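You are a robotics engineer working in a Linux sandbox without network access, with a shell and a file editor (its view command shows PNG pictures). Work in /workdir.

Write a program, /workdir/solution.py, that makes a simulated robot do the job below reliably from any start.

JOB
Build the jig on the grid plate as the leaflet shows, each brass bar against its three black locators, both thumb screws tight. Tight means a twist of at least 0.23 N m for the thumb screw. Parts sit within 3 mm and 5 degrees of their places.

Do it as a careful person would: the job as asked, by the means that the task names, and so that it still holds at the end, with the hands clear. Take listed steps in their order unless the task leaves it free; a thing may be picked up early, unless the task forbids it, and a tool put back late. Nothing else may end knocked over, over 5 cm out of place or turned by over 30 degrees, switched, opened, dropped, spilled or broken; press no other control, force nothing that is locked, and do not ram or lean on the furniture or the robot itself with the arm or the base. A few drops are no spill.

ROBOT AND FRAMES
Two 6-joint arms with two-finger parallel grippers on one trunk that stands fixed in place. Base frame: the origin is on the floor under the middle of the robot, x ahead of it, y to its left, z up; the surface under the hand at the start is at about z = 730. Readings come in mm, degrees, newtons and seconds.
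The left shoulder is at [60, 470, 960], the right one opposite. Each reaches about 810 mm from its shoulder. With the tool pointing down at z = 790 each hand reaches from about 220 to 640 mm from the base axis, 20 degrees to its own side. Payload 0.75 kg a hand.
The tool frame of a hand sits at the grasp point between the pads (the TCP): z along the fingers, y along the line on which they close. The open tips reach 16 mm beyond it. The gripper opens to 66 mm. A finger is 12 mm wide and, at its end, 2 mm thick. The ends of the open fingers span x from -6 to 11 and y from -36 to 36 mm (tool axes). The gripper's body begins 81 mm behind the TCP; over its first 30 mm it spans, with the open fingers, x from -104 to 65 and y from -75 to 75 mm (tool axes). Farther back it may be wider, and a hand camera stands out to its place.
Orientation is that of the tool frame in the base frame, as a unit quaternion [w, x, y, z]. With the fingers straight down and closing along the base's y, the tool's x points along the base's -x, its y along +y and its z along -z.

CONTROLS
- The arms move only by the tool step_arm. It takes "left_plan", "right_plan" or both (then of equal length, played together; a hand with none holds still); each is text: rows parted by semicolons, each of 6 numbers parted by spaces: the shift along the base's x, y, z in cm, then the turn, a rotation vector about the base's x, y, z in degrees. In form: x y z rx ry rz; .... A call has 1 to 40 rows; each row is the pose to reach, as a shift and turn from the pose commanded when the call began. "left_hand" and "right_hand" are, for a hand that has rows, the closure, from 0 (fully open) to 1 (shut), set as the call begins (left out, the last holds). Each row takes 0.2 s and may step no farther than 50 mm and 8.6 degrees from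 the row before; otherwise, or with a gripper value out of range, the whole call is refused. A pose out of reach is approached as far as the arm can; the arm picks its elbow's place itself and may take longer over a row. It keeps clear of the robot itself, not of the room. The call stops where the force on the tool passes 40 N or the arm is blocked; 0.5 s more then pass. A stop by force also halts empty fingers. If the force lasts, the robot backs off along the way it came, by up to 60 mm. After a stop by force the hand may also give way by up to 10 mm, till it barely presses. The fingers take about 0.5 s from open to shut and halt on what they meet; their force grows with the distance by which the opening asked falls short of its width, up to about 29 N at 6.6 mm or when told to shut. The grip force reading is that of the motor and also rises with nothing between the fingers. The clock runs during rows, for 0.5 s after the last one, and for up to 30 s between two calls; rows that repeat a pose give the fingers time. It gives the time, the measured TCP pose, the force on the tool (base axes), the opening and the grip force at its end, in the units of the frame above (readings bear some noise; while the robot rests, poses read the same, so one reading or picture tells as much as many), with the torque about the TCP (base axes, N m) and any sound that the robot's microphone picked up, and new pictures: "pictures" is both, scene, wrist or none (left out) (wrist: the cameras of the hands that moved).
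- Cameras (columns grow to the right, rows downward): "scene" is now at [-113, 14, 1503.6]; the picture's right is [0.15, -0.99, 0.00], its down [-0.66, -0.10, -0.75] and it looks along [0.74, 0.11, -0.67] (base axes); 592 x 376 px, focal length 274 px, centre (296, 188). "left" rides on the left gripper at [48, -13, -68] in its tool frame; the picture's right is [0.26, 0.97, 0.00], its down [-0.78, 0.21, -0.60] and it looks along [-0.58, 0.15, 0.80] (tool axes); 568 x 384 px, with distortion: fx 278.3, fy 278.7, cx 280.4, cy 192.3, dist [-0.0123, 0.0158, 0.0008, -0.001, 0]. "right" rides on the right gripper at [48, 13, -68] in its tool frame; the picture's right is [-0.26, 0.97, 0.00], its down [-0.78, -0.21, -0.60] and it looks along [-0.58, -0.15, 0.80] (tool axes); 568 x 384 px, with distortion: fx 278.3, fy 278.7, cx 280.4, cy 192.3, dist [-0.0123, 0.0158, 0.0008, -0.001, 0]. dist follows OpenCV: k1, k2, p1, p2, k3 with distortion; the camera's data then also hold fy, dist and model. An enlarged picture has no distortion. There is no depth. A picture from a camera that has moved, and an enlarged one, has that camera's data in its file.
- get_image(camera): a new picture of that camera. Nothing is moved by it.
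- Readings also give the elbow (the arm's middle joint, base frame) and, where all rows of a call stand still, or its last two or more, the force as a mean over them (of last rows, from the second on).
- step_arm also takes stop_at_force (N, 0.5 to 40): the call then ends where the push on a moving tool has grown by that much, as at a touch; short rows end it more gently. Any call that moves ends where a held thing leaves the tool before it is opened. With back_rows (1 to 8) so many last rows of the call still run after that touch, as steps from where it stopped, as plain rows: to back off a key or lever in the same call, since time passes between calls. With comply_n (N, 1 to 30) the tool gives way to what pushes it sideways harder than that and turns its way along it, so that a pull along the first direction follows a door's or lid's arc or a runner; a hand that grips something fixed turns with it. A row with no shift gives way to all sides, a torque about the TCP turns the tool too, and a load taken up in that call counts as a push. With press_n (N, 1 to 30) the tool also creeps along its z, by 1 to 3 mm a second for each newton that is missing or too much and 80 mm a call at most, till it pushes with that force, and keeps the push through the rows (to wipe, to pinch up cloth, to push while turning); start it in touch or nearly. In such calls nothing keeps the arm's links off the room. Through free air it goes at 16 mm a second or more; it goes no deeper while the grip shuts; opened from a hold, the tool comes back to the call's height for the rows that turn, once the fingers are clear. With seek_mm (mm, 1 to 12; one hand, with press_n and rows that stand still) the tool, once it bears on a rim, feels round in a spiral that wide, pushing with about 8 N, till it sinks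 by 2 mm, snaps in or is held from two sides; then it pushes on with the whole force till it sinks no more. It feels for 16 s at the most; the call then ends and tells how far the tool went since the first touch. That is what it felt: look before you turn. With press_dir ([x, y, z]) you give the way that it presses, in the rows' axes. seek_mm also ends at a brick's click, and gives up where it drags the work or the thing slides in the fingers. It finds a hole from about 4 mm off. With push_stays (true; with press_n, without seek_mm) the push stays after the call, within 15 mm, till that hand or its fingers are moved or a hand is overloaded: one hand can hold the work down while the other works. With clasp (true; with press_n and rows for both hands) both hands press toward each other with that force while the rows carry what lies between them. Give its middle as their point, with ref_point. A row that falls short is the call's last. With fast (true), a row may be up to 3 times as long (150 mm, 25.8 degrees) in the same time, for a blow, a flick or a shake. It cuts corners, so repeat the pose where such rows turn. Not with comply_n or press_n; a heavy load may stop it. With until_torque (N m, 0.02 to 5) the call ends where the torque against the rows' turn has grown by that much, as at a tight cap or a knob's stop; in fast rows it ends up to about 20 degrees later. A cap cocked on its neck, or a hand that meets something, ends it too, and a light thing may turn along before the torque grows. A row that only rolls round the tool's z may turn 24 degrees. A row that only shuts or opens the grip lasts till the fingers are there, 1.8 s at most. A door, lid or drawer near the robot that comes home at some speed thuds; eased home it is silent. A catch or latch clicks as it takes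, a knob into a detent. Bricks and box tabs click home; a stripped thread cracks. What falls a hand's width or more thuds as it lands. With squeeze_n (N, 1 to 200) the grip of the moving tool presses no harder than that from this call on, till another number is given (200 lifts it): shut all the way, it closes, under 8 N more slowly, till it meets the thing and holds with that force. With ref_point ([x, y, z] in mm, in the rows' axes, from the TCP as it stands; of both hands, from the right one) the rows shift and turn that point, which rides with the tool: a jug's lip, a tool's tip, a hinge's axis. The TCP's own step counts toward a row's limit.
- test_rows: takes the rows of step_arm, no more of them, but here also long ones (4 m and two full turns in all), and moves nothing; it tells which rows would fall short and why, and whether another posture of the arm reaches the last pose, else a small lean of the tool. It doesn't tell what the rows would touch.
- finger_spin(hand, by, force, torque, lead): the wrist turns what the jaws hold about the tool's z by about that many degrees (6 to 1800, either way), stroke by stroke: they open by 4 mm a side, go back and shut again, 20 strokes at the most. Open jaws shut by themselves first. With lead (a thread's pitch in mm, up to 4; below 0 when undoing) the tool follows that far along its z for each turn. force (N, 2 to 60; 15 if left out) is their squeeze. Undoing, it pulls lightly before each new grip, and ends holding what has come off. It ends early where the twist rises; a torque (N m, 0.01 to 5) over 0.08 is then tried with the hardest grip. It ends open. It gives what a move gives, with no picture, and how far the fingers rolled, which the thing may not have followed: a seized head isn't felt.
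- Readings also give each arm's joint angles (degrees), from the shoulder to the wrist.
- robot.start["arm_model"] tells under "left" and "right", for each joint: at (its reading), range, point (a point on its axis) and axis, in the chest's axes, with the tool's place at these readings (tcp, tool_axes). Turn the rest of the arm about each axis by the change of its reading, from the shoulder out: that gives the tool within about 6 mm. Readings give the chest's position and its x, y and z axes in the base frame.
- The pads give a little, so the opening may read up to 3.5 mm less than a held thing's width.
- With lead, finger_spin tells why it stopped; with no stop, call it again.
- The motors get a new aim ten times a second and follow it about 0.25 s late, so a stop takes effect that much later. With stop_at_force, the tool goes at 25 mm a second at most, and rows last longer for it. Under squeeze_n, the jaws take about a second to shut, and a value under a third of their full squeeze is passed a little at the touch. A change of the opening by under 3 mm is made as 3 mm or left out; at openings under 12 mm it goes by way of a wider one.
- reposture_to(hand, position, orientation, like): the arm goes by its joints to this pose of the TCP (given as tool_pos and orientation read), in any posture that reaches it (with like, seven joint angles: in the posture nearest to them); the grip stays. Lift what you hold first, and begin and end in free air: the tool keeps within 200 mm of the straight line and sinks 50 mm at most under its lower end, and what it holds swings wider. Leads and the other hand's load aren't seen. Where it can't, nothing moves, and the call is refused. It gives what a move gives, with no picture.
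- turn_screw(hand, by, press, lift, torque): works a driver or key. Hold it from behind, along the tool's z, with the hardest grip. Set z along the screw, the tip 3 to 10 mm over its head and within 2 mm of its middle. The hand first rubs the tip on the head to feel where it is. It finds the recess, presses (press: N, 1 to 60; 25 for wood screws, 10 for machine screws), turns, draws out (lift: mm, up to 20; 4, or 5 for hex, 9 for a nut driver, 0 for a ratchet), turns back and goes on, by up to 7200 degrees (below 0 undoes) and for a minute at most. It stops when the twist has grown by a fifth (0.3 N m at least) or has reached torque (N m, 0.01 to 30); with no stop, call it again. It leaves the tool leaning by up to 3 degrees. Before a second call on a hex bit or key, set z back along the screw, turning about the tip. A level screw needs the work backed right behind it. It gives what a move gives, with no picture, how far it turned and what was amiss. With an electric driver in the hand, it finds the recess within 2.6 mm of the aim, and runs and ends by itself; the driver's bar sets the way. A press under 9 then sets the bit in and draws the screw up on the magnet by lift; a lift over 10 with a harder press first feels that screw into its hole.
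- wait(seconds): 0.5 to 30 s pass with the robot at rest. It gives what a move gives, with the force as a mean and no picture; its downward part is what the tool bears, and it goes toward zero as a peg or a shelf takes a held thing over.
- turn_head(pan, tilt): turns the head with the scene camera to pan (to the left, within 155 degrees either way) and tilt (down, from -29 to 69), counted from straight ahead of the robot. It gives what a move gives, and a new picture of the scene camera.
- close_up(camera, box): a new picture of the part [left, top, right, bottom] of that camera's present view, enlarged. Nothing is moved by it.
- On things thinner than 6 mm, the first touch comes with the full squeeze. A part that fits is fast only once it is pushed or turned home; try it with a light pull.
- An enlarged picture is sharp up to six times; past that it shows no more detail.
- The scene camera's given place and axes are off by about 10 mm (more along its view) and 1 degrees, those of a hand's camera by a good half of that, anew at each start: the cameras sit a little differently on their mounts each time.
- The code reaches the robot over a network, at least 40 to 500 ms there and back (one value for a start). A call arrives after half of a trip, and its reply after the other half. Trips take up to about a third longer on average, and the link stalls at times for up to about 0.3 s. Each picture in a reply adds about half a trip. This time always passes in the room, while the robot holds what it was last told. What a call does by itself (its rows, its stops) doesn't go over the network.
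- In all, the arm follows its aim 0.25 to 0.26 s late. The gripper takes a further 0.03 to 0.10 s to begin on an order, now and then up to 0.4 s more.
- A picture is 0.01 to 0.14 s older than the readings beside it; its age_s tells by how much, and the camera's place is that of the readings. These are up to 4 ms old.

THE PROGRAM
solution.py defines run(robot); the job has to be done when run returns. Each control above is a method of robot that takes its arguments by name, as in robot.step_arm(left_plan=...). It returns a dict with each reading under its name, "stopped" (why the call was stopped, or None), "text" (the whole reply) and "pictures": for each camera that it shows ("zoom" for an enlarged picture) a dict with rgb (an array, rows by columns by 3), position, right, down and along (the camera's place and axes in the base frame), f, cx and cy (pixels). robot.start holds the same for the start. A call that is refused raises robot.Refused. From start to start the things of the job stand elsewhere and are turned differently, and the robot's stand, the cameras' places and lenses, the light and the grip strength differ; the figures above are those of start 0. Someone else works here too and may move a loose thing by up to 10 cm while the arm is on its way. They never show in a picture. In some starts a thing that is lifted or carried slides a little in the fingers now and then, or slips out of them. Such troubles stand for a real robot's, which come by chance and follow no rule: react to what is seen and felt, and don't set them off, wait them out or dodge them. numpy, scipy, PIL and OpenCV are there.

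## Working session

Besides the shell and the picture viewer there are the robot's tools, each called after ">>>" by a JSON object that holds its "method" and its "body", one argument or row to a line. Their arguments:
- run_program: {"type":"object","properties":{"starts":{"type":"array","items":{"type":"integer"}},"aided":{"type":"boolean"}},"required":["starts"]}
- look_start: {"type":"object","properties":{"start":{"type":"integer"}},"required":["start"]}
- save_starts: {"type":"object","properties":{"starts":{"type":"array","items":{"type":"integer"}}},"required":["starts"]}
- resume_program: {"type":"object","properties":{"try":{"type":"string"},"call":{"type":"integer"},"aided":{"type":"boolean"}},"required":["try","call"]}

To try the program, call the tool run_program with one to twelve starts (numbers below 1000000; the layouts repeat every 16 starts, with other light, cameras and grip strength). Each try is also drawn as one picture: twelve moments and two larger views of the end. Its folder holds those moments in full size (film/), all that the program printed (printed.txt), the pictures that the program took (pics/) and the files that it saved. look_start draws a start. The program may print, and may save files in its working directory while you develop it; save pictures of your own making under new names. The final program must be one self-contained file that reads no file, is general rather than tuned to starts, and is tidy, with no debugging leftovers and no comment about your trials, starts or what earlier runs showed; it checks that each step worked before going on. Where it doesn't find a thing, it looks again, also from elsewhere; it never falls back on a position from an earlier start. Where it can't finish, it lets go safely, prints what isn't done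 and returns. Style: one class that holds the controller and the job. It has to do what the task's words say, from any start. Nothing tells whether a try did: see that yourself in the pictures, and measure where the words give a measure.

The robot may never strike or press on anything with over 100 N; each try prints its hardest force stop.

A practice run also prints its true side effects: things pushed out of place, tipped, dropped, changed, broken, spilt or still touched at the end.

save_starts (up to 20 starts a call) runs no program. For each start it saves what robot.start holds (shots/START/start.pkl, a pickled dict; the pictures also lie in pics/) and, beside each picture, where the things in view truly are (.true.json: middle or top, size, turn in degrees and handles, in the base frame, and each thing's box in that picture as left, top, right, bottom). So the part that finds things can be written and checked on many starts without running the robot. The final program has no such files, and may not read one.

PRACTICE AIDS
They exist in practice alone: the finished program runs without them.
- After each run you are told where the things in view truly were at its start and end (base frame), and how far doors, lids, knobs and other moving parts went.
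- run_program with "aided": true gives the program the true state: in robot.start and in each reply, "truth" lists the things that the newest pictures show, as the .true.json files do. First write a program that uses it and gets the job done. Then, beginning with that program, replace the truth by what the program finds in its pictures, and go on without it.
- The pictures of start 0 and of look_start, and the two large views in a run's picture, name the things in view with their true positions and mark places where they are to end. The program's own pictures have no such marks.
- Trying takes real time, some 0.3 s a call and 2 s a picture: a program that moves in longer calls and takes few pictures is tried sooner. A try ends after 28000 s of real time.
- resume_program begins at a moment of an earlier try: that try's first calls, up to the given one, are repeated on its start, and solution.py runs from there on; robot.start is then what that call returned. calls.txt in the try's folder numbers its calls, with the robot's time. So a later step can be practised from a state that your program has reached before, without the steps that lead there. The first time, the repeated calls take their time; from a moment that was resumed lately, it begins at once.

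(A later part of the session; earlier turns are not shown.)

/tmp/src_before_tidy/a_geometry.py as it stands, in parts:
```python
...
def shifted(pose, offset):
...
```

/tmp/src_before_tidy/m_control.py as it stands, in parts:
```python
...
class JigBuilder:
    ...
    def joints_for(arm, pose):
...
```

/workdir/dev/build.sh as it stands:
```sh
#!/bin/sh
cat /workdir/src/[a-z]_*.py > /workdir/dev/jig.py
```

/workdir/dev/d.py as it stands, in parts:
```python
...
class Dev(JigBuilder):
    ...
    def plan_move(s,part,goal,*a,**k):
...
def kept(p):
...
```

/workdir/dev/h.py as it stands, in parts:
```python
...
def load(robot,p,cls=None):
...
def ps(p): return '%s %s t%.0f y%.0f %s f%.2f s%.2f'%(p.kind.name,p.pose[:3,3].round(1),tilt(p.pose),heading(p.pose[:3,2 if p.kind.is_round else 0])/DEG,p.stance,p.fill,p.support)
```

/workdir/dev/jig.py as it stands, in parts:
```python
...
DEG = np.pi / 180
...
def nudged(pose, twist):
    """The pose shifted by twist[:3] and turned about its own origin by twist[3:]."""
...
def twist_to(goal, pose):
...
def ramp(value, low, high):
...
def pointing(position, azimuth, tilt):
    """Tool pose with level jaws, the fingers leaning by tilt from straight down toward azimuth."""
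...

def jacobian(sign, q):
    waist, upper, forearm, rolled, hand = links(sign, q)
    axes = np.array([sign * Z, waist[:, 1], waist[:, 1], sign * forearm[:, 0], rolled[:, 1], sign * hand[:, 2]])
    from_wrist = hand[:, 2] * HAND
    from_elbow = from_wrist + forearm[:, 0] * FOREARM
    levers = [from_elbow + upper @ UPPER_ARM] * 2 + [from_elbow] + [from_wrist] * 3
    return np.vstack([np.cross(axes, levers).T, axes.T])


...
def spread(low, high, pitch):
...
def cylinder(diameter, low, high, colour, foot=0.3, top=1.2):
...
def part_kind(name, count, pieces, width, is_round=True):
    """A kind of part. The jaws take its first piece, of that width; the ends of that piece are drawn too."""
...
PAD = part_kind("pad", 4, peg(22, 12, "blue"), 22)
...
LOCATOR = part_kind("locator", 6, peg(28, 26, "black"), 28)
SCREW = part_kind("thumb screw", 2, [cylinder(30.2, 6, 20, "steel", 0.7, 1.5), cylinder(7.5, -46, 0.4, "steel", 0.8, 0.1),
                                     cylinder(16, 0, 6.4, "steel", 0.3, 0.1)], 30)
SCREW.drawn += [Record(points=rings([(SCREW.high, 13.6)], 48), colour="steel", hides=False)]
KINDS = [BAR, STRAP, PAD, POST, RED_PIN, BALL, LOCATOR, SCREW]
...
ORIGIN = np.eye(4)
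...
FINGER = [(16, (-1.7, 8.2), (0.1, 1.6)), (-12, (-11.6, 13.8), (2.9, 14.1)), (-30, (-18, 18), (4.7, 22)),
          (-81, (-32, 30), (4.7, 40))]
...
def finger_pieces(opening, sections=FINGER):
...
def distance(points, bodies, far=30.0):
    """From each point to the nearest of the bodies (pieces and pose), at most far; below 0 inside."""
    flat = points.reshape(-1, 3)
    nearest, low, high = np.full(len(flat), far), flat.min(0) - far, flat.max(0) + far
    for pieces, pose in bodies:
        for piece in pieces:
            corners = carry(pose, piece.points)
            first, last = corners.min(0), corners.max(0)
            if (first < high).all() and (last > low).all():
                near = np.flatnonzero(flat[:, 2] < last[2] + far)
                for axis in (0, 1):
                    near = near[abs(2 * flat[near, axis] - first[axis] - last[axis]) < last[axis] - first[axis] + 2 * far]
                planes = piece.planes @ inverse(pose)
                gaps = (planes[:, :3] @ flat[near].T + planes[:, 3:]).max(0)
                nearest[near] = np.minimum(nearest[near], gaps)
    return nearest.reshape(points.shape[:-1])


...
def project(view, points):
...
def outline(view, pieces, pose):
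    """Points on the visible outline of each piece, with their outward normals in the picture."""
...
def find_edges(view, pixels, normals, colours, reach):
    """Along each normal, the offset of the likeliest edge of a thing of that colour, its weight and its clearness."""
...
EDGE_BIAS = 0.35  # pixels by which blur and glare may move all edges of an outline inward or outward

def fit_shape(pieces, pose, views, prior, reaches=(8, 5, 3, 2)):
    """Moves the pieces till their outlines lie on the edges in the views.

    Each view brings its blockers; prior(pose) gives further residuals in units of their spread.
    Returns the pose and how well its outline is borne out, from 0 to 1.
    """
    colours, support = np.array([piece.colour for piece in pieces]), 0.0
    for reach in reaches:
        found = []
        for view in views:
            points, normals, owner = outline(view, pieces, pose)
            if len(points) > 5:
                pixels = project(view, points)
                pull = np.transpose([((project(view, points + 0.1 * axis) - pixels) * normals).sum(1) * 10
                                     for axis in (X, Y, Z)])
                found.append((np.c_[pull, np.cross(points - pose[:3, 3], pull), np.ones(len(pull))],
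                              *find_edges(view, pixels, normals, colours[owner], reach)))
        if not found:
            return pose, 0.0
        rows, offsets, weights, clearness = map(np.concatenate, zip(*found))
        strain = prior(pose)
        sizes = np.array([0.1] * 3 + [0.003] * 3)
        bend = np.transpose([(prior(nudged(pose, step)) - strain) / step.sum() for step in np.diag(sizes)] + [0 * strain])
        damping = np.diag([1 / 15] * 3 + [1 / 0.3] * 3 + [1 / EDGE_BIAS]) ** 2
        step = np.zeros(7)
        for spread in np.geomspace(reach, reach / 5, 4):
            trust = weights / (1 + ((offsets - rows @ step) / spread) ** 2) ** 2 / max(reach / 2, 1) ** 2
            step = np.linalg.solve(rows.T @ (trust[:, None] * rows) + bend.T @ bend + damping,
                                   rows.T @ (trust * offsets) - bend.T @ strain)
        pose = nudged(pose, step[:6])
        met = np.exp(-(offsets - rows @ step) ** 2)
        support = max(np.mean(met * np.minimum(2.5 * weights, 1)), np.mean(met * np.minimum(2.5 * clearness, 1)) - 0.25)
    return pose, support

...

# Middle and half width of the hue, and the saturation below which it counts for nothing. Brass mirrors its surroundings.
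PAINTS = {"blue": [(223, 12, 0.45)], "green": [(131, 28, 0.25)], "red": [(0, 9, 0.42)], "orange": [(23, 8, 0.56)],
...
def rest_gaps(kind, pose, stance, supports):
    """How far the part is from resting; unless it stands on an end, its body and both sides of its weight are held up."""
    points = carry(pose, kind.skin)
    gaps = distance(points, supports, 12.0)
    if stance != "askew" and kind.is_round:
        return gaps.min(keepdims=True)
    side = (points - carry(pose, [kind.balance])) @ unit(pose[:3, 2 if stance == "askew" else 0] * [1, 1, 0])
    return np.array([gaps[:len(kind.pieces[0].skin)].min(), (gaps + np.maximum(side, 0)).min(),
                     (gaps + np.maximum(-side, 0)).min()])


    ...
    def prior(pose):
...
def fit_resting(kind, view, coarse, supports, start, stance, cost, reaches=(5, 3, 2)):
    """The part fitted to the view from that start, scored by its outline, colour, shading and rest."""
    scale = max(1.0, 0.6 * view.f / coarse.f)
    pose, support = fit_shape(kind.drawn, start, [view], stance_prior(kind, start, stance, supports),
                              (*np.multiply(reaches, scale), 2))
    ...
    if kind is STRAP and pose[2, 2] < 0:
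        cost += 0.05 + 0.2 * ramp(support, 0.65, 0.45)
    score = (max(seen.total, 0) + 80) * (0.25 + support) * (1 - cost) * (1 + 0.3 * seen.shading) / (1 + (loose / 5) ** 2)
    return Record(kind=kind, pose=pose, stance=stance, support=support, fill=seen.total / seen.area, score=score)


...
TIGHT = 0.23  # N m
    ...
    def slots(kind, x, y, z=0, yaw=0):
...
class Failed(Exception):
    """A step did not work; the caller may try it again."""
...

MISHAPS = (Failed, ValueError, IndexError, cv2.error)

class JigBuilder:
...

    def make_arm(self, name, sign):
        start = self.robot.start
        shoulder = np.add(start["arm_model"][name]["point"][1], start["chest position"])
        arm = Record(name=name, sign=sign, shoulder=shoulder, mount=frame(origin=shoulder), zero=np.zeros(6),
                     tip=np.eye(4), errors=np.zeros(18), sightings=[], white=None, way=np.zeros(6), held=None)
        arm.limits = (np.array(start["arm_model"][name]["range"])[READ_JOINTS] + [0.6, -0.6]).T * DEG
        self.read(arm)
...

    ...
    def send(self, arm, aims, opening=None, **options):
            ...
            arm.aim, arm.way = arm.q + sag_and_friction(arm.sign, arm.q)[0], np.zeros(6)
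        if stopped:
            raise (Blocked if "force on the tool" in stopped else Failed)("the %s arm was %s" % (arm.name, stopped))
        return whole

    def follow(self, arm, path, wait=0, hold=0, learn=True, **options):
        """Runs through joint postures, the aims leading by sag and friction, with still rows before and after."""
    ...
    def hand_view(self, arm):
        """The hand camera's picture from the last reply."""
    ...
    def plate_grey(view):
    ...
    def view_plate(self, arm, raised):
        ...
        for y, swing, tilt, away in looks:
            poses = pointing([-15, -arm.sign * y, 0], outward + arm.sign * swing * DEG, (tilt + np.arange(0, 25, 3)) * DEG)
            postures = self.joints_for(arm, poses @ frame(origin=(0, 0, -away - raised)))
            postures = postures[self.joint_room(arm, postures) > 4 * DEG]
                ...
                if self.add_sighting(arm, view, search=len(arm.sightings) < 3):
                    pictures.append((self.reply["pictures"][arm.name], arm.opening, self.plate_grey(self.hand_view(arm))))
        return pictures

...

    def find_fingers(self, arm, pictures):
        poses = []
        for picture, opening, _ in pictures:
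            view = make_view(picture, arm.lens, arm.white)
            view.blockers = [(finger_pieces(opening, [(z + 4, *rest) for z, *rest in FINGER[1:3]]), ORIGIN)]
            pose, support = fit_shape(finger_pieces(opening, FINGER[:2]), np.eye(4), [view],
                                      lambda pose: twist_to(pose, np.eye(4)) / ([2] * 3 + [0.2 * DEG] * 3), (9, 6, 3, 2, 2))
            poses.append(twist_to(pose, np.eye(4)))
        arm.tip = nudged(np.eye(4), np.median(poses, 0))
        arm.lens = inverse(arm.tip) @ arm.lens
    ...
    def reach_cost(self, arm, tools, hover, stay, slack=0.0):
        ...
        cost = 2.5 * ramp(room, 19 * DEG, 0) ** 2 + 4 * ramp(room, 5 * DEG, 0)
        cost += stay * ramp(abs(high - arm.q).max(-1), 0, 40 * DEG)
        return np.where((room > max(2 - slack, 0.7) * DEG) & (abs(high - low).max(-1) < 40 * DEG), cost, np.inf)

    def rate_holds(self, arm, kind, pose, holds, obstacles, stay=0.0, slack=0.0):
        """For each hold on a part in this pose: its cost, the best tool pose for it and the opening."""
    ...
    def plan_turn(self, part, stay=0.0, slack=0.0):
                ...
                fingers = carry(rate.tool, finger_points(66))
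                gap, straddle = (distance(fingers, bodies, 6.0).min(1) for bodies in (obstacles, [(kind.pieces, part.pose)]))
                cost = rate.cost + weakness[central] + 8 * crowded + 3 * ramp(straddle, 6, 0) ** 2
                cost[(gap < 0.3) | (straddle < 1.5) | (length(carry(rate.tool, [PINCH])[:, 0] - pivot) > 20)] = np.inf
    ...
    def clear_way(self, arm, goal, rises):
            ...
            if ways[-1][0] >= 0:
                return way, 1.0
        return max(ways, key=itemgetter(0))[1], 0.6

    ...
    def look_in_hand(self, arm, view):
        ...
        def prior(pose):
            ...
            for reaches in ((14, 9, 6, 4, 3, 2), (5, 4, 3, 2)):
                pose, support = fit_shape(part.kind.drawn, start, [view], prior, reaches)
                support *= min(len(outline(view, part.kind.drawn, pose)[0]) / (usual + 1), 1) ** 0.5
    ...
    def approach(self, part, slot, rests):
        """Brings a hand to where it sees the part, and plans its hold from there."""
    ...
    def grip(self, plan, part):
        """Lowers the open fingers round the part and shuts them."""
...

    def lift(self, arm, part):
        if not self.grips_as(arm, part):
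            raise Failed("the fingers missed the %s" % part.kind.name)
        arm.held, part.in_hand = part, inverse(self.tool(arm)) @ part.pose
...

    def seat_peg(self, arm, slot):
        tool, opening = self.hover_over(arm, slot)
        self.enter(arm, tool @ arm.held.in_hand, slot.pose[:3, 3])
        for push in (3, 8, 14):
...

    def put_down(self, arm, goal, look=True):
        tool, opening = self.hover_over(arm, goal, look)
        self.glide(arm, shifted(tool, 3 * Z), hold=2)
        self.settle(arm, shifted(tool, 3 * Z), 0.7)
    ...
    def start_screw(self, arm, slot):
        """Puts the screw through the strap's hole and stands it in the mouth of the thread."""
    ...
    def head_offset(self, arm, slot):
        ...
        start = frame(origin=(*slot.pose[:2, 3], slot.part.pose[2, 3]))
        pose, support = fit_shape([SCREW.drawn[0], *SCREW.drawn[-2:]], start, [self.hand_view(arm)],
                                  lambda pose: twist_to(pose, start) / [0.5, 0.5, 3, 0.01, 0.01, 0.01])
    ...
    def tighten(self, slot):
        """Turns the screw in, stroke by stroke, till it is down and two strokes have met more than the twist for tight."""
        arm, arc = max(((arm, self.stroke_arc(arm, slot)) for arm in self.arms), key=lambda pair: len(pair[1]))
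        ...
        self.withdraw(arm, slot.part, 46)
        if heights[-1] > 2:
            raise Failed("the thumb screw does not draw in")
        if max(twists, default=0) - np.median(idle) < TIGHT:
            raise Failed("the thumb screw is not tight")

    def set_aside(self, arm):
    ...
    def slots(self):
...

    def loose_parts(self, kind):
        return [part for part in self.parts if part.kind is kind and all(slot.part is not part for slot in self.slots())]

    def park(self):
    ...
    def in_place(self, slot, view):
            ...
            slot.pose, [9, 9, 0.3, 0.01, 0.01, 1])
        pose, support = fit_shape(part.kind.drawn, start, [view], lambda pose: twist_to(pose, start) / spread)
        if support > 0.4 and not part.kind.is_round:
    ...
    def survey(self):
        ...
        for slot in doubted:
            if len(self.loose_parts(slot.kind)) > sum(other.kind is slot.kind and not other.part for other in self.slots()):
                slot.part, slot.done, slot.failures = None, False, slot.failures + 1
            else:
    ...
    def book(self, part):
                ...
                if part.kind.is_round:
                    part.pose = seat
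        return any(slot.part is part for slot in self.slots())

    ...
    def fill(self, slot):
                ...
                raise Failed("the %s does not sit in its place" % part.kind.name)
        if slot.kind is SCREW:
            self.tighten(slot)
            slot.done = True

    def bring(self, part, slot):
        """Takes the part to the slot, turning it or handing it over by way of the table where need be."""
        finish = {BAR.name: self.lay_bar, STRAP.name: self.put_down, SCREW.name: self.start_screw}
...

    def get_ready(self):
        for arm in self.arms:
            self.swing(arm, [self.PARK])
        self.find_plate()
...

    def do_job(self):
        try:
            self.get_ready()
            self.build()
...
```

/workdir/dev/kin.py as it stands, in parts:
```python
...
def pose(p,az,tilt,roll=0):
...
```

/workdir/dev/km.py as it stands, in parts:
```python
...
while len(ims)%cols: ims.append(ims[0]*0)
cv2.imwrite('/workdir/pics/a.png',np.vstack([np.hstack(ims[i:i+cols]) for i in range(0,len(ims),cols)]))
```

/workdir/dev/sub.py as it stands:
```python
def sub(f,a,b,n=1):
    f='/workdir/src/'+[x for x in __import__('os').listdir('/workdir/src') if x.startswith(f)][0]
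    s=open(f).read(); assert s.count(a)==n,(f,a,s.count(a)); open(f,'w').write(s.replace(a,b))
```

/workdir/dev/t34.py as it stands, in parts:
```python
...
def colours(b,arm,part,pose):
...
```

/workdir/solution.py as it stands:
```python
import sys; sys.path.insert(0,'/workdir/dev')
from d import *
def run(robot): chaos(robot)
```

```bash
cd /workdir/dev && cat > e.py <<'E'
from sub import sub
# --- behaviour
sub('m','''tip=np.eye(4), errors=np.zeros(18), sightings=[], white=None, way=np.zeros(6), held=None)''',
'''tip=np.eye(4), errors=np.zeros(18), sightings=[], white=None, way=np.zeros(6), held=None,
                     barred=[])''')
sub('m','''        if stopped:
            raise (Blocked if "force on the tool" in stopped else Failed)("the %s arm was %s" % (arm.name, stopped))
        return whole''','''        if stopped:
            raise (Blocked if "force on the tool" in stopped else Failed)("the %s arm was %s" % (arm.name, stopped))
        if not whole:
            arm.barred.append(rows[-1])
        return whole''')
sub('n','''        cost += stay * ramp(abs(high - arm.q).max(-1), 0, 40 * DEG)
''','''        cost += stay * ramp(abs(high - arm.q).max(-1), 0, 40 * DEG)
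        if arm.barred:
            cost += 8 * ramp(abs(low[..., None, :3] - np.array(arm.barred)[:, :3]).max(-1).min(-1), 9 * DEG, 4 * DEG)
''')
sub('n','''                return way, 1.0
''','''                return way, 0.6 if arm.held else 1.0
''')
sub('q','''        if slot.kind is SCREW:
            self.tighten(slot)
            slot.done = True
''','''        if slot.kind is SCREW:
            if not self.tighten(slot):
                self.restart_screw(slot)
                raise Failed("the thumb screw did not draw in")
            slot.done = True
''')
sub('o','''        """Turns the screw in, stroke by stroke, till it is down and two strokes have met more than the twist for tight."""''',
'''        """Turns the screw in, stroke by stroke, till two strokes have felt it tight; says whether it drew in."""''')
sub('o','''        if heights[-1] > 2:
            raise Failed("the thumb screw does not draw in")
        if max(twists, default=0) - np.median(idle) < TIGHT:
            raise Failed("the thumb screw is not tight")
''','''        if heights[-1] < 2 and max(twists, default=0) - np.median(idle) < TIGHT:
            raise Failed("the thumb screw is not tight")
        return heights[-1] < 2

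    def restart_screw(self, slot):
        """Lifts a screw that has not caught its thread and stands it in the hole anew."""
        part = slot.part
        if part.pose[2, 3] > slot.pose[2, 3] + 4:
            plan = self.approach(part, slot, {})
            slot.part = None
            self.grip(plan, part)
            self.lift(plan.arm, part)
            self.start_screw(plan.arm, slot)
''')
sub('m','MISHAPS = (Failed, ValueError, IndexError, cv2.error)','MISHAPS = (Failed, ValueError, LookupError, ArithmeticError, cv2.error)')
# --- one view per fit
sub('c','''def fit_shape(pieces, pose, views, prior, reaches=(8, 5, 3, 2)):
    """Moves the pieces till their outlines lie on the edges in the views.

    Each view brings its blockers; prior(pose) gives further residuals in units of their spread.''',
'''def fit_shape(pieces, pose, view, prior, reaches=(8, 5, 3, 2)):
    """Moves the pieces till their outlines lie on the edges in the view.

    The view brings its blockers; prior(pose) gives further residuals in units of their spread.''')
sub('c','''        found = []
        for view in views:
            points, normals, owner = outline(view, pieces, pose)
            if len(points) > 5:
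                pixels = project(view, points)
                pull = np.transpose([((project(view, points + 0.1 * axis) - pixels) * normals).sum(1) * 10
                                     for axis in (X, Y, Z)])
                found.append((np.c_[pull, np.cross(points - pose[:3, 3], pull), np.ones(len(pull))],
                              *find_edges(view, pixels, normals, colours[owner], reach)))
        if not found:
            return pose, 0.0
        rows, offsets, weights, clearness = map(np.concatenate, zip(*found))
        strain = prior(pose)
        sizes = np.array([0.1] * 3 + [0.003] * 3)
        bend = np.transpose([(prior(nudged(pose, step)) - strain) / step.sum() for step in np.diag(sizes)] + [0 * strain])
        damping = np.diag([1 / 15] * 3 + [1 / 0.3] * 3 + [1 / EDGE_BIAS]) ** 2
        step = np.zeros(7)
''','''        points, normals, owner = outline(view, pieces, pose)
        if len(points) <= 5:
            return pose, 0.0
        pixels, strain = project(view, points), prior(pose)
        offsets, weights, clearness = find_edges(view, pixels, normals, colours[owner], reach)
        pull = np.transpose([((project(view, points + 0.1 * axis) - pixels) * normals).sum(1) * 10
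                             for axis in (X, Y, Z)])
        rows = np.c_[pull, np.cross(points - pose[:3, 3], pull), np.ones(len(pull))]
        bend = np.transpose([(prior(nudged(pose, nudge)) - strain) / nudge.sum() for nudge in nudges] + [0 * strain])
        step = np.zeros(7)
''')
sub('c','''    colours, support = np.array([piece.colour for piece in pieces]), 0.0
''','''    colours, support = np.array([piece.colour for piece in pieces]), 0.0
    nudges = np.diag([0.1] * 3 + [0.003] * 3)
    damping = np.diag([1 / 15] * 3 + [1 / 0.3] * 3 + [1 / EDGE_BIAS]) ** 2
''')
sub('d','start, [view], stance_prior','start, view, stance_prior')
sub('m','''            pose, support = fit_shape(finger_pieces(opening, FINGER[:2]), np.eye(4), [view],
                                      lambda pose: twist_to(pose, np.eye(4)) / ([2] * 3 + [0.2 * DEG] * 3), (9, 6, 3, 2, 2))
            poses.append(twist_to(pose, np.eye(4)))
        arm.tip = nudged(np.eye(4), np.median(poses, 0))''','''            pose, _ = fit_shape(finger_pieces(opening, FINGER[:2]), ORIGIN, view,
                                lambda pose: twist_to(pose, ORIGIN) / ([2] * 3 + [0.2 * DEG] * 3), (9, 6, 3, 2, 2))
            poses.append(twist_to(pose, ORIGIN))
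        arm.tip = nudged(ORIGIN, np.median(poses, 0))''')
sub('m','''    def find_fingers(self, arm, pictures):
''','''    def find_fingers(self, arm, pictures):
        """Puts the arm's tool frame where these pictures of its camera show the fingertips."""
''')
sub('o','start, [view], prior','start, view, prior')
sub('o','start, [self.hand_view(arm)],','start, self.hand_view(arm),')
sub('q','start, [view], lambda','start, view, lambda')
# --- long lines and docstrings
sub('b','''SCREW = part_kind("thumb screw", 2, [cylinder(30.2, 6, 20, "steel", 0.7, 1.5), cylinder(7.5, -46, 0.4, "steel", 0.8, 0.1),
                                     cylinder(16, 0, 6.4, "steel", 0.3, 0.1)], 30)''','''SCREW = part_kind("thumb screw", 2, [cylinder(30.2, 6, 20, "steel", 0.7, 1.5),
                                     cylinder(7.5, -46, 0.4, "steel", 0.8, 0.1),
                                     cylinder(16, 0, 6.4, "steel", 0.3, 0.1)], 30)''')
sub('b','''                    near = near[abs(2 * flat[near, axis] - first[axis] - last[axis]) < last[axis] - first[axis] + 2 * far]
''','''                    along = flat[near, axis]
                    near = near[(along > first[axis] - far) & (along < last[axis] + far)]
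''')
sub('c','''# Middle and half width of the hue, and the saturation below which it counts for nothing. Brass mirrors its surroundings.''',
'''# Middle and half width of the hue, and the least saturation. Brass also mirrors its surroundings.''')
sub('d','''    """How far the part is from resting; unless it stands on an end, its body and both sides of its weight are held up."""''',
'''    """How far the part is from resting: unless it stands on an end, on its body and on both sides of its weight."""''')
sub('d','''    score = (max(seen.total, 0) + 80) * (0.25 + support) * (1 - cost) * (1 + 0.3 * seen.shading) / (1 + (loose / 5) ** 2)
''','''    score = (max(seen.total, 0) + 80) * (0.25 + support) * (1 + 0.3 * seen.shading)
    score *= (1 - cost) / (1 + (loose / 5) ** 2)
''')
sub('m','''            poses = pointing([-15, -arm.sign * y, 0], outward + arm.sign * swing * DEG, (tilt + np.arange(0, 25, 3)) * DEG)
''','''            tilts = (tilt + np.arange(0, 25, 3)) * DEG
            poses = pointing([-15, -arm.sign * y, 0], outward + arm.sign * swing * DEG, tilts)
''')
sub('m','''                    pictures.append((self.reply["pictures"][arm.name], arm.opening, self.plate_grey(self.hand_view(arm))))
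''','''                    grey = self.plate_grey(self.hand_view(arm))
                    pictures.append((self.reply["pictures"][arm.name], arm.opening, grey))
''')
sub('n','''                gap, straddle = (distance(fingers, bodies, 6.0).min(1) for bodies in (obstacles, [(kind.pieces, part.pose)]))
''','''                gap = distance(fingers, obstacles, 6.0).min(1)
                straddle = distance(fingers, [(kind.pieces, part.pose)], 6.0).min(1)
''')
sub('q','''        return [part for part in self.parts if part.kind is kind and all(slot.part is not part for slot in self.slots())]
''','''        return [part for part in self.parts if part.kind is kind and not self.is_booked(part)]
''')
sub('q','''    def loose_parts(self, kind):''','''    def is_booked(self, part):
        return any(slot.part is part for slot in self.slots())

    def loose_parts(self, kind):''')
sub('q','''                    part.pose = seat
        return any(slot.part is part for slot in self.slots())''','''                    part.pose = seat
        return self.is_booked(part)''')
sub('q','''            if len(self.loose_parts(slot.kind)) > sum(other.kind is slot.kind and not other.part for other in self.slots()):
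''','''            empty = sum(other.kind is slot.kind and not other.part for other in self.slots())
            if len(self.loose_parts(slot.kind)) > empty:
''')
sub('o','''    def lift(self, arm, part):
''','''    def lift(self, arm, part):
        """Takes up the gripped part and makes sure that it came along."""
''')
sub('o','''    def seat_peg(self, arm, slot):
''','''    def seat_peg(self, arm, slot):
        """Puts the pin of the held part into the slot's hole and pushes it home."""
''')
sub('o','''    def put_down(self, arm, goal, look=True):
''','''    def put_down(self, arm, goal, look=True):
        """Lowers the held part onto the goal and lets go."""
''')
sub('q','''    def get_ready(self):
''','''    def get_ready(self):
        """Clears the view, finds the plate and calibrates both arms on it."""
''')
sub('q','''    def do_job(self):
''','''    def do_job(self):
        """Builds the jig; where that can't be finished, lets go and prints what is left."""
''')
sub('m','''    def make_arm(self, name, sign):
''','''    def make_arm(self, name, sign):
        """An arm's state: its model with the errors learnt so far, its last reading and aim, and its load."""
''')
sub('a','''def jacobian(sign, q):
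''','''def jacobian(sign, q):
    """The tool's shift and turn for a small turn of each joint."""
''')
E
python e.py && sh build.sh && awk 'length>120{print FILENAME":"FNR": "length}' jig.py; sed -i 's/^def undump(p): return Up(open(p,.rb.)).load()/def undump(p):\n    o=Up(open(p,"rb")).load(); d=o[0] if isinstance(o,tuple) else o\n    if isinstance(d,dict) and "arms" in d:\n        d.setdefault("strictness",1.0)\n        for a in d["arms"]: vars(a).setdefault("barred",[])\n    return o/' h.py; grep -n -A6 "^def undump" h.py; cat t51.py | head -40
```

```text
17:def undump(p):
18-    o=Up(open(p,"rb")).load(); d=o[0] if isinstance(o,tuple) else o
19-    if isinstance(d,dict) and "arms" in d:
20-        d.setdefault("strictness",1.0)
21-        for a in d["arms"]: vars(a).setdefault("barred",[])
22-    return o
23-def save(b,p='state.pkl'): dump({k:v for k,v in vars(b).items() if k!='robot'},p)
from d import *
import glob,os
from multiprocessing import Pool
# t51.py OUT [BASE] [kind]: regression of looks, prints differences from BASE
def one(f):
    b,arm,part=kept(f[14:])
    if len(sys.argv)>3 and part.kind.name not in sys.argv[3:]: return None
    if not hasattr(b,'least'): b.least=.35
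    n=b.look_at(arm,part,b.hand_view(arm)); return f[14:-9],(ps(n),carry(n.pose,[n.kind.middle])[0],n.pose[:3,2],n.support)
F=[f for f in sorted(glob.glob('/workdir/runs/0*/k*_look.pkl')) if f[14:17]>='027']
R=dict(x for x in Pool(2).map(one,F,8) if x); pickle.dump(R,open('/tmp/%s.pkl'%sys.argv[1],'wb'))
if len(sys.argv)>2:
    B=pickle.load(open('/tmp/%s.pkl'%sys.argv[2],'rb'))
    for k,r in R.items():
        o=B.get(k)
        if o and (length(o[1]-r[1])>2 or o[2]@r[2]<.99 or abs(o[3]-r[3])>.12): print(k,'|',*o[0].split(),'|',*r[0].split()[1:])
print(len(R),np.percentile([r[3] for r in R.values()],[2,10,50]))
```

```bash
cd /workdir/dev && export OMP_NUM_THREADS=1 && cat > t59.py <<'E'
from d import *
import glob
f=sorted(glob.glob('/workdir/runs/031_start5/k*_survey.pkl'))[-1]; b,_,_=kept(f[14:])
for slot in b.steps[-1]:
    p=b.plan_move(slot.part,slot,{}); print(ps(slot.part),p.arm.name,p.cost,p.goal is slot)
b,arm,part=kept('031_start5/k0123_look.pkl'); part=[p for p in b.parts if p.kind is PAD and p.pose[0,3]<-200][0]; slot=b.steps[0][3]
p=b.plan_move(part,slot,{},4); q=b.joints_for(arm,p.tool); print(p.cost,q/DEG); arm.barred+=[q,b.joints_for(arm,shifted(p.tool,22*Z))]
p=b.plan_move(part,slot,{},4); print(p.cost,b.joints_for(arm,p.tool)/DEG)
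E
python t59.py; sed -i "s/if f\[14:17\]>='027'\]/if '027'<=f[14:17]<'031']/" t51.py; timeout 560 python t51.py v6 v5 | cut -c1-200 | tail -20
```

```text
thumb screw [ 0.  90.  44.1] t0 y0 seated f0.50 s1.00 left 0.018875739644970406 True
thumb screw [  0.  -90.   43.5] t0 y0 seated f0.60 s1.00 right 0.010900177308230613 True
8.609070276540006 [ 60.36  32.45 126.56 -51.83  50.32 -26.03]
9.501534126018864 [ 56.76  35.96 116.81 -36.99  59.45 -25.73]
736 [0.55 0.64 0.81]
```

```bash
cd /workdir/dev && cat > e.py <<'E'
from sub import sub
sub('o','if part.pose[2, 3] > slot.pose[2, 3] + 4:','if part.pose[2, 3] > slot.pose[2, 3] + 3.3:')
E
python e.py && sh build.sh && cp jig.py ../solution.py && cd .. && mkdir -p versions && cp solution.py versions/v1.py && python -c "import solution" && wc solution.py
```

```text
 1826 12086 98484 solution.py
```

>>> {"method": "run_program", "body": {
  "starts": [1018,1020,1011,1023]
}}

```text
start 1018: the program ran to its end; ended at 1463 s after 564 calls; force stops 0; side effects: none; picture: runs/032_start1018/film.png
truly, at the start (base frame, mm): rest pad middle [428.0, 151.0, 742.0], turned 139.0 degrees; rest pad middle [437.0, 336.0, 742.0], turned -170.0 degrees; locator middle [571.0, 120.0, 763.0], turned -90.0 degrees; locator middle [571.0, 180.0, 763.0], turned -90.0 degrees; locator middle [571.0, 240.0, 763.0], turned -90.0 degrees; heel post middle [461.0, 233.0, 750.0], turned -120.0 degrees; brass bar middle [674.0, 140.0, 750.0], turned -90.0 degrees; strap clamp middle [710.0, 313.0, 748.0], turned -17.0 degrees; rest pad middle [440.0, -422.0, 742.0], turned -100.0 degrees; rest pad middle [438.0, -313.0, 742.0], turned 32.0 degrees; locator middle [571.0, -260.0, 763.0], turned -90.0 degrees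; locator middle [571.0, -320.0, 763.0], turned -90.0 degrees; locator middle [538.0, -374.0, 761.0], turned 180.0 degrees; heel post middle [411.0, -370.0, 750.0], turned -104.0 degrees; brass bar middle [674.0, -280.0, 750.0], turned -90.0 degrees; strap clamp middle [726.0, -375.0, 748.0], turned 90.0 degrees
truly, at the end (base frame, mm): rest pad middle [540.0, -10.0, 762.0], turned 87.0 degrees; rest pad middle [600.0, -10.0, 762.0], turned -152.0 degrees; locator middle [540.0, -40.0, 769.0], turned -90.0 degrees; locator middle [599.0, -40.0, 769.0], turned -139.0 degrees; locator middle [629.0, -10.0, 769.0], turned -83.0 degrees; heel post middle [569.0, 50.0, 770.0], turned -175.0 degrees; brass bar middle [565.0, -10.0, 782.0], turned -89.0 degrees; strap clamp middle [570.0, 20.0, 796.0], turned -90.0 degrees; locator middle [540.0, -100.0, 769.0], turned 21.0 degrees; locator middle [599.0, -100.0, 769.0], turned -20.0 degrees; locator middle [630.0, -130.0, 769.0], turned -35.0 degrees; brass bar middle [565.0, -130.0, 782.0], turned -90.0 degrees; strap clamp middle [569.0, -160.0, 796.0], turned 90.0 degrees; datum ball middle [510.0, -70.0, 774.0], turned 132.0 degrees; setting post middle [629.0, -70.0, 776.0], turned -178.0 degrees; thumb screw middle [569.0, 20.0, 789.0], turned -84.0 degrees
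the right arm was stopped in row 5 (right hand): the held thing left the tool; the commanded pose is now the measured one
the strap does not sit in its place

start 1020: the program ran to its end; ended at 1300 s after 451 calls; force stops 0; side effects: none; picture: runs/032_start1020/film.png
truly, at the start (base frame, mm): rest pad middle [392.0, 0.0, 742.0], turned -41.0 degrees; rest pad middle [385.0, 43.0, 742.0], turned 151.0 degrees; locator middle [521.0, 170.0, 763.0], turned -90.0 degrees; locator middle [521.0, 230.0, 763.0], turned -90.0 degrees; locator middle [521.0, 290.0, 763.0], turned -90.0 degrees; heel post middle [411.0, 215.0, 750.0], turned -104.0 degrees; brass bar middle [575.0, 200.0, 750.0], turned 170.0 degrees; strap clamp middle [700.0, 276.0, 748.0], turned 122.0 degrees; rest pad middle [363.0, -193.0, 742.0], turned -165.0 degrees; rest pad middle [393.0, -98.0, 742.0], turned 5.0 degrees; locator middle [521.0, -210.0, 763.0], turned -90.0 degrees; locator middle [521.0, -270.0, 763.0], turned -90.0 degrees; locator middle [521.0, -330.0, 763.0], turned -90.0 degrees; heel post middle [387.0, -266.0, 750.0], turned -24.0 degrees; brass bar middle [624.0, -230.0, 750.0], turned -90.0 degrees; strap clamp middle [673.0, -311.0, 748.0], turned 76.0 degrees
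truly, at the end (base frame, mm): rest pad middle [489.0, 39.0, 762.0], turned -44.0 degrees; rest pad middle [549.0, 39.0, 762.0], turned 94.0 degrees; locator middle [489.0, 10.0, 769.0], turned -148.0 degrees; locator middle [549.0, 9.0, 769.0], turned -4.0 degrees; locator middle [579.0, 39.0, 769.0], turned -118.0 degrees; heel post middle [520.0, 99.0, 770.0], turned 108.0 degrees; brass bar middle [516.0, 39.0, 782.0], turned -90.0 degrees; strap clamp middle [520.0, 70.0, 796.0], turned 89.0 degrees; locator middle [489.0, -50.0, 769.0], turned -45.0 degrees; locator middle [549.0, -50.0, 769.0], turned -48.0 degrees; heel post middle [518.0, -140.0, 770.0], turned -39.0 degrees; brass bar middle [515.0, -80.0, 782.0], turned -90.0 degrees; strap clamp middle [517.0, -110.0, 796.0], turned 91.0 degrees; datum ball middle [459.0, -20.0, 774.0], turned 154.0 degrees; setting post middle [579.0, -21.0, 776.0], turned -119.0 degrees; thumb screw middle [519.0, 69.0, 789.0], turned 115.0 degrees

start 1011: the program ran to its end; ended at 1315 s after 524 calls; force stops 0; side effects: none; picture: runs/032_start1011/film.png
truly, at the start (base frame, mm): rest pad middle [360.0, 44.0, 742.0], turned -10.0 degrees; rest pad middle [395.0, 197.0, 742.0], turned 92.0 degrees; locator middle [521.0, 170.0, 763.0], turned -90.0 degrees; locator middle [403.0, 253.0, 749.0], turned 9.0 degrees; locator middle [488.0, 311.0, 761.0], turned 167.0 degrees; heel post middle [400.0, 144.0, 750.0], turned -30.0 degrees; brass bar middle [624.0, 190.0, 750.0], turned -90.0 degrees; strap clamp middle [633.0, 300.0, 748.0], turned -129.0 degrees; rest pad middle [428.0, -359.0, 754.0], turned -71.0 degrees; rest pad middle [408.0, -82.0, 742.0], turned 80.0 degrees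; locator middle [375.0, -223.0, 744.0], turned -99.0 degrees; locator middle [521.0, -270.0, 763.0], turned -90.0 degrees; locator middle [521.0, -330.0, 763.0], turned -90.0 degrees; heel post middle [388.0, -385.0, 750.0], turned 30.0 degrees; brass bar middle [624.0, -230.0, 750.0], turned -90.0 degrees; strap clamp middle [677.0, -304.0, 748.0], turned 66.0 degrees
truly, at the end (base frame, mm): locator middle [488.0, 10.0, 769.0], turned 169.0 degrees; locator middle [549.0, 10.0, 769.0], turned 152.0 degrees; locator middle [579.0, 40.0, 769.0], turned 110.0 degrees; heel post middle [519.0, 100.0, 770.0], turned -127.0 degrees; brass bar middle [515.0, 40.0, 782.0], turned -90.0 degrees; strap clamp middle [520.0, 70.0, 796.0], turned 90.0 degrees; locator middle [489.0, -50.0, 769.0], turned 155.0 degrees; locator middle [549.0, -50.0, 769.0], turned -130.0 degrees; locator middle [579.0, -80.0, 769.0], turned -175.0 degrees; brass bar middle [514.0, -80.0, 782.0], turned -90.0 degrees; strap clamp middle [518.0, -110.0, 796.0], turned 90.0 degrees; datum ball middle [459.0, -20.0, 774.0], turned -24.0 degrees; setting post middle [578.0, -20.0, 776.0], turned 42.0 degrees; thumb screw middle [519.0, 70.0, 789.0], turned 120.0 degrees; thumb screw middle [518.0, -110.0, 789.0], turned 127.0 degrees

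start 1023: the program ran to its end; ended at 1400 s after 608 calls; force stops 0; side effects: none; picture: runs/032_start1023/film.png
truly, at the start (base frame, mm): rest pad middle [427.0, 354.0, 742.0], turned 66.0 degrees; rest pad middle [426.0, 242.0, 742.0], turned -164.0 degrees; locator middle [571.0, 220.0, 763.0], turned -90.0 degrees; locator middle [571.0, 280.0, 763.0], turned -90.0 degrees; locator middle [571.0, 340.0, 763.0], turned -90.0 degrees; heel post middle [538.0, 390.0, 762.0], turned 138.0 degrees; brass bar middle [674.0, 240.0, 750.0], turned -90.0 degrees; strap clamp middle [740.0, 306.0, 748.0], turned -29.0 degrees; rest pad middle [463.0, -215.0, 742.0], turned 124.0 degrees; rest pad middle [382.0, -200.0, 742.0], turned 75.0 degrees; locator middle [429.0, -162.0, 744.0], turned 95.0 degrees; locator middle [571.0, -220.0, 763.0], turned -90.0 degrees; locator middle [460.0, -264.0, 746.0], turned 92.0 degrees; heel post middle [439.0, 34.0, 750.0], turned 172.0 degrees; brass bar middle [674.0, -180.0, 750.0], turned -90.0 degrees; strap clamp middle [747.0, -292.0, 748.0], turned 121.0 degrees
truly, at the end (base frame, mm): locator middle [539.0, 59.0, 769.0], turned -179.0 degrees; locator middle [599.0, 59.0, 769.0], turned -55.0 degrees; locator middle [629.0, 89.0, 769.0], turned -83.0 degrees; brass bar middle [565.0, 89.0, 782.0], turned -90.0 degrees; strap clamp middle [570.0, 119.0, 796.0], turned -90.0 degrees; locator middle [539.0, 0.0, 769.0], turned 13.0 degrees; locator middle [599.0, 0.0, 769.0], turned -49.0 degrees; locator middle [629.0, -31.0, 769.0], turned -74.0 degrees; brass bar middle [565.0, -30.0, 782.0], turned -90.0 degrees; strap clamp middle [567.0, -62.0, 796.0], turned -89.0 degrees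; datum ball middle [509.0, 30.0, 774.0], turned 168.0 degrees; setting post middle [629.0, 29.0, 776.0], turned 92.0 degrees; thumb screw middle [510.0, 494.0, 741.0], turned -130.0 degrees; thumb screw middle [536.0, -359.0, 746.0], turned -10.0 degrees
the left arm was stopped in row 6 (left hand): the held thing left the tool; the commanded pose is now the measured one
the fingers did not get round the strap
the fingers did not get round the strap
stopped: gave up on a strap
not done: strap at (0, -90) on the plate
not done: thumb screw at (0, 90) on the plate
not done: thumb screw at (0, -90) on the plate
```

View /workdir/runs/032_start1023/film.png

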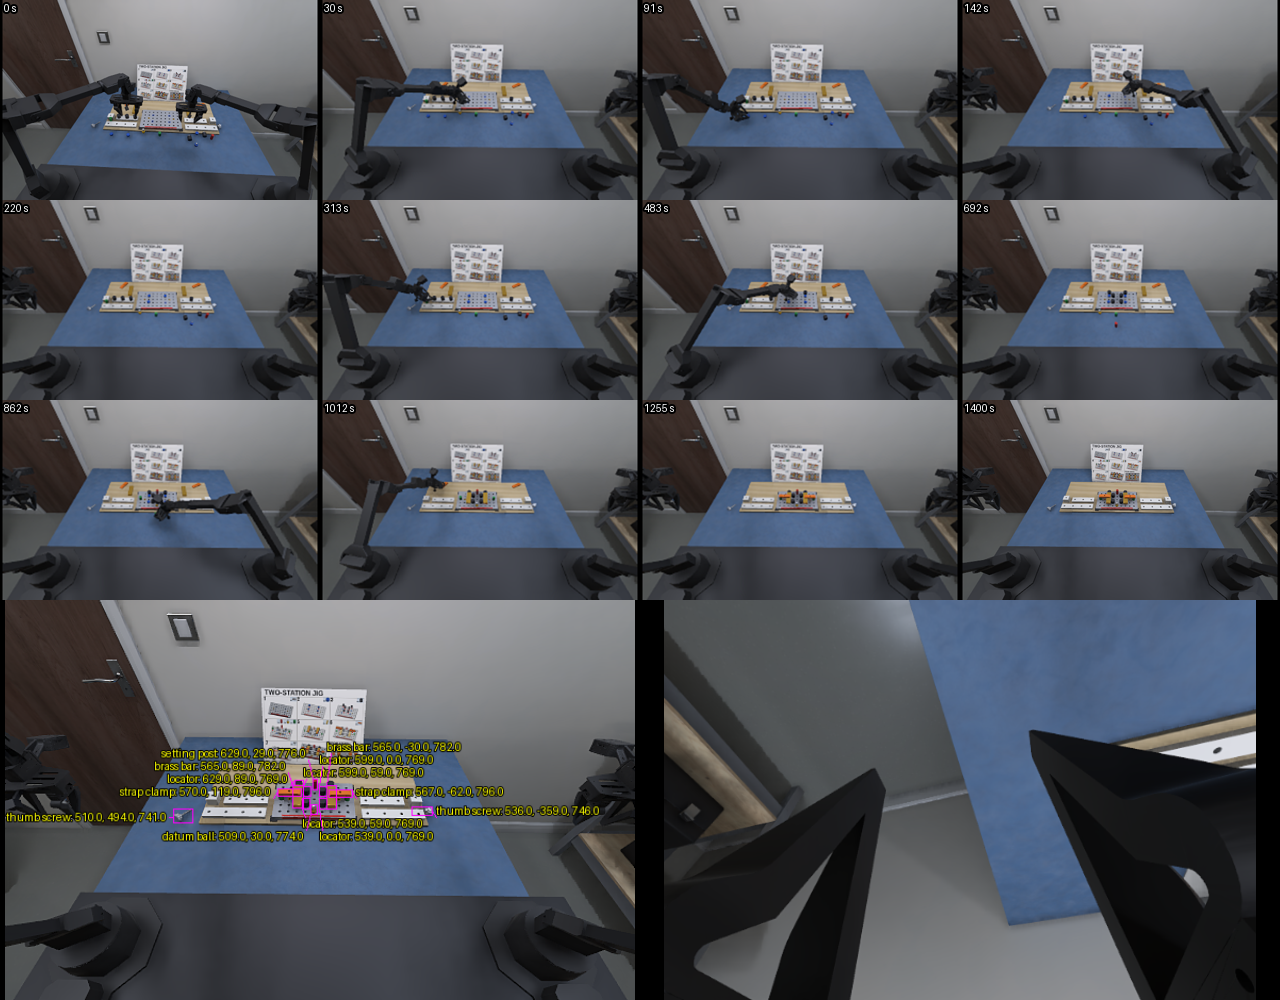

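```bash
cd /workdir && awk '{k=$4; if(k!=p){if(p!="")printf "%s-%s %s t%s | ", a,b,p,t; a=$1}; b=$1; t=$2; p=k} END{print a,b,p,t}' runs/032_start1023/calls.txt | tr '|' '\n' | tail -42 | tr '\n' '|'; ls runs/032_start1023/pics | grep -v json | grep -v zoom | tail -50 | tr '\n' ' '
```

```text
1-2 step_arm t6.5 | 3-3 turn_head t7.7 | 4-9 close_up t8.9 | 10-28 step_arm t67.8 | 29-34 close_up t68.9 | 35-117 step_arm t295.8 | 118-123 close_up t297.0 | 124-277 step_arm t625.7 | 278-283 close_up t626.7 | 284-306 step_arm t712.7 | 307-312 close_up t713.8 | 313-393 step_arm t897.5 | 394-399 close_up t898.6 | 400-439 step_arm t994.0 | 440-445 close_up t995.1 | 446-489 step_arm t1115.8 | 490-495 close_up t1116.9 | 496-505 step_arm t1157.3 | 506-511 close_up t1158.4 | 512-528 step_arm t1216.6 | 529-534 close_up t1217.7 | 535-536 step_arm t1236.6 | 537-542 close_up t1237.7 | 543-544 step_arm t1254.7 | 545-550 close_up t1256.0 | 551-553 step_arm t1279.3 | 554-559 close_up t1280.4 | 560-561 step_arm t1297.7 | 562-567 close_up t1298.8 | 568-569 step_arm t1314.6 | 570-575 close_up t1315.7 | 576-577 step_arm t1333.3 | 578-583 close_up t1334.5 | 584-585 step_arm t1352.8 | 586-591 close_up t1353.9 | 592-594 step_arm t1378.4 | 595-600 close_up t1379.5 | 601-602 step_arm t1398.9 | 603 608 close_up 1400.1|379_left.png 380_left.png 387_left.png 388_left.png 398_left.png 399_left.png 406_left.png 407_left.png 417_left.png 419_right.png 424_right.png 425_right.png 432_right.png 441_right.png 449_left.png 458_left.png 459_left.png 468_left.png 470_right.png 479_right.png 480_right.png 489_right.png 497_left.png 498_left.png 504_left.png 505_left.png 513_left.png 515_right.png 523_right.png 525_right.png 533_right.png 534_right.png 549_right.png 551_right.png 566_right.png 567_right.png 575_right.png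 576_right.png 582_right.png 590_left.png 598_right.png 607_right.png 608_right.png 616_left.png 624_right.png 632_right.png 641_left.png 649_right.png 650_right.png 658_left.png 
```

```bash
cd /workdir && cat > dev/pm.py <<'E'
import sys,glob,cv2,numpy as np
# pm.py RUN cols scale from to : montage of the wrist pictures of a run
run,cols,sc,a,b=sys.argv[1],int(sys.argv[2]),float(sys.argv[3]),int(sys.argv[4]),int(sys.argv[5]); ims=[]
for f in sorted(glob.glob('/workdir/runs/%s/pics/*.png'%run),key=lambda f:int(f.split('/')[-1].split('_')[0])):
    n=f.split('/')[-1][:-4]
    if a<=int(n.split('_')[0])<=b and ('left' in n or 'right' in n):
        im=cv2.resize(cv2.imread(f)[::-1,::-1],(int(568*sc),int(384*sc)),interpolation=cv2.INTER_AREA); cv2.putText(im,n,(3,14),0,.45,(0,255,255),1); ims.append(im)
while len(ims)%cols: ims.append(ims[0]*0)
cv2.imwrite('/workdir/pics/a.png',np.vstack([np.hstack(ims[i:i+cols]) for i in range(0,len(ims),cols)]))
E
python dev/pm.py 032_start1023 4 0.62 497 582; awk '$1>=446 && $1<=536 && $4=="step_arm"{printf "%s:%s ", $1,$2}' runs/032_start1023/calls.txt
```

```text
446:1005.5 447:1008.3 448:1012.0 449:1013.3 450:1015.1 451:1016.9 452:1018.8 453:1022.1 454:1025.2 455:1026.4 456:1027.6 457:1028.9 458:1030.1 459:1031.7 460:1033.8 461:1036.1 462:1042.4 463:1047.0 464:1054.1 465:1055.3 466:1057.2 467:1058.4 468:1059.7 469:1061.5 470:1063.0 471:1065.9 472:1073.4 473:1078.0 474:1079.3 475:1081.1 476:1082.3 477:1083.6 478:1085.4 479:1087.0 480:1089.6 481:1097.9 482:1102.6 483:1103.8 484:1105.7 485:1106.9 486:1108.1 487:1109.5 488:1111.4 489:1115.8 496:1127.4 497:1139.9 498:1144.1 499:1145.3 500:1147.2 501:1148.4 502:1149.6 503:1151.0 504:1152.9 505:1157.3 512:1168.7 513:1182.3 514:1186.8 515:1188.1 516:1189.9 517:1191.1 518:1192.5 519:1194.4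 520:1196.2 521:1202.0 522:1204.0 523:1205.2 524:1206.4 525:1208.0 526:1209.5 527:1211.9 528:1216.6 535:1228.7 536:1236.6 
```

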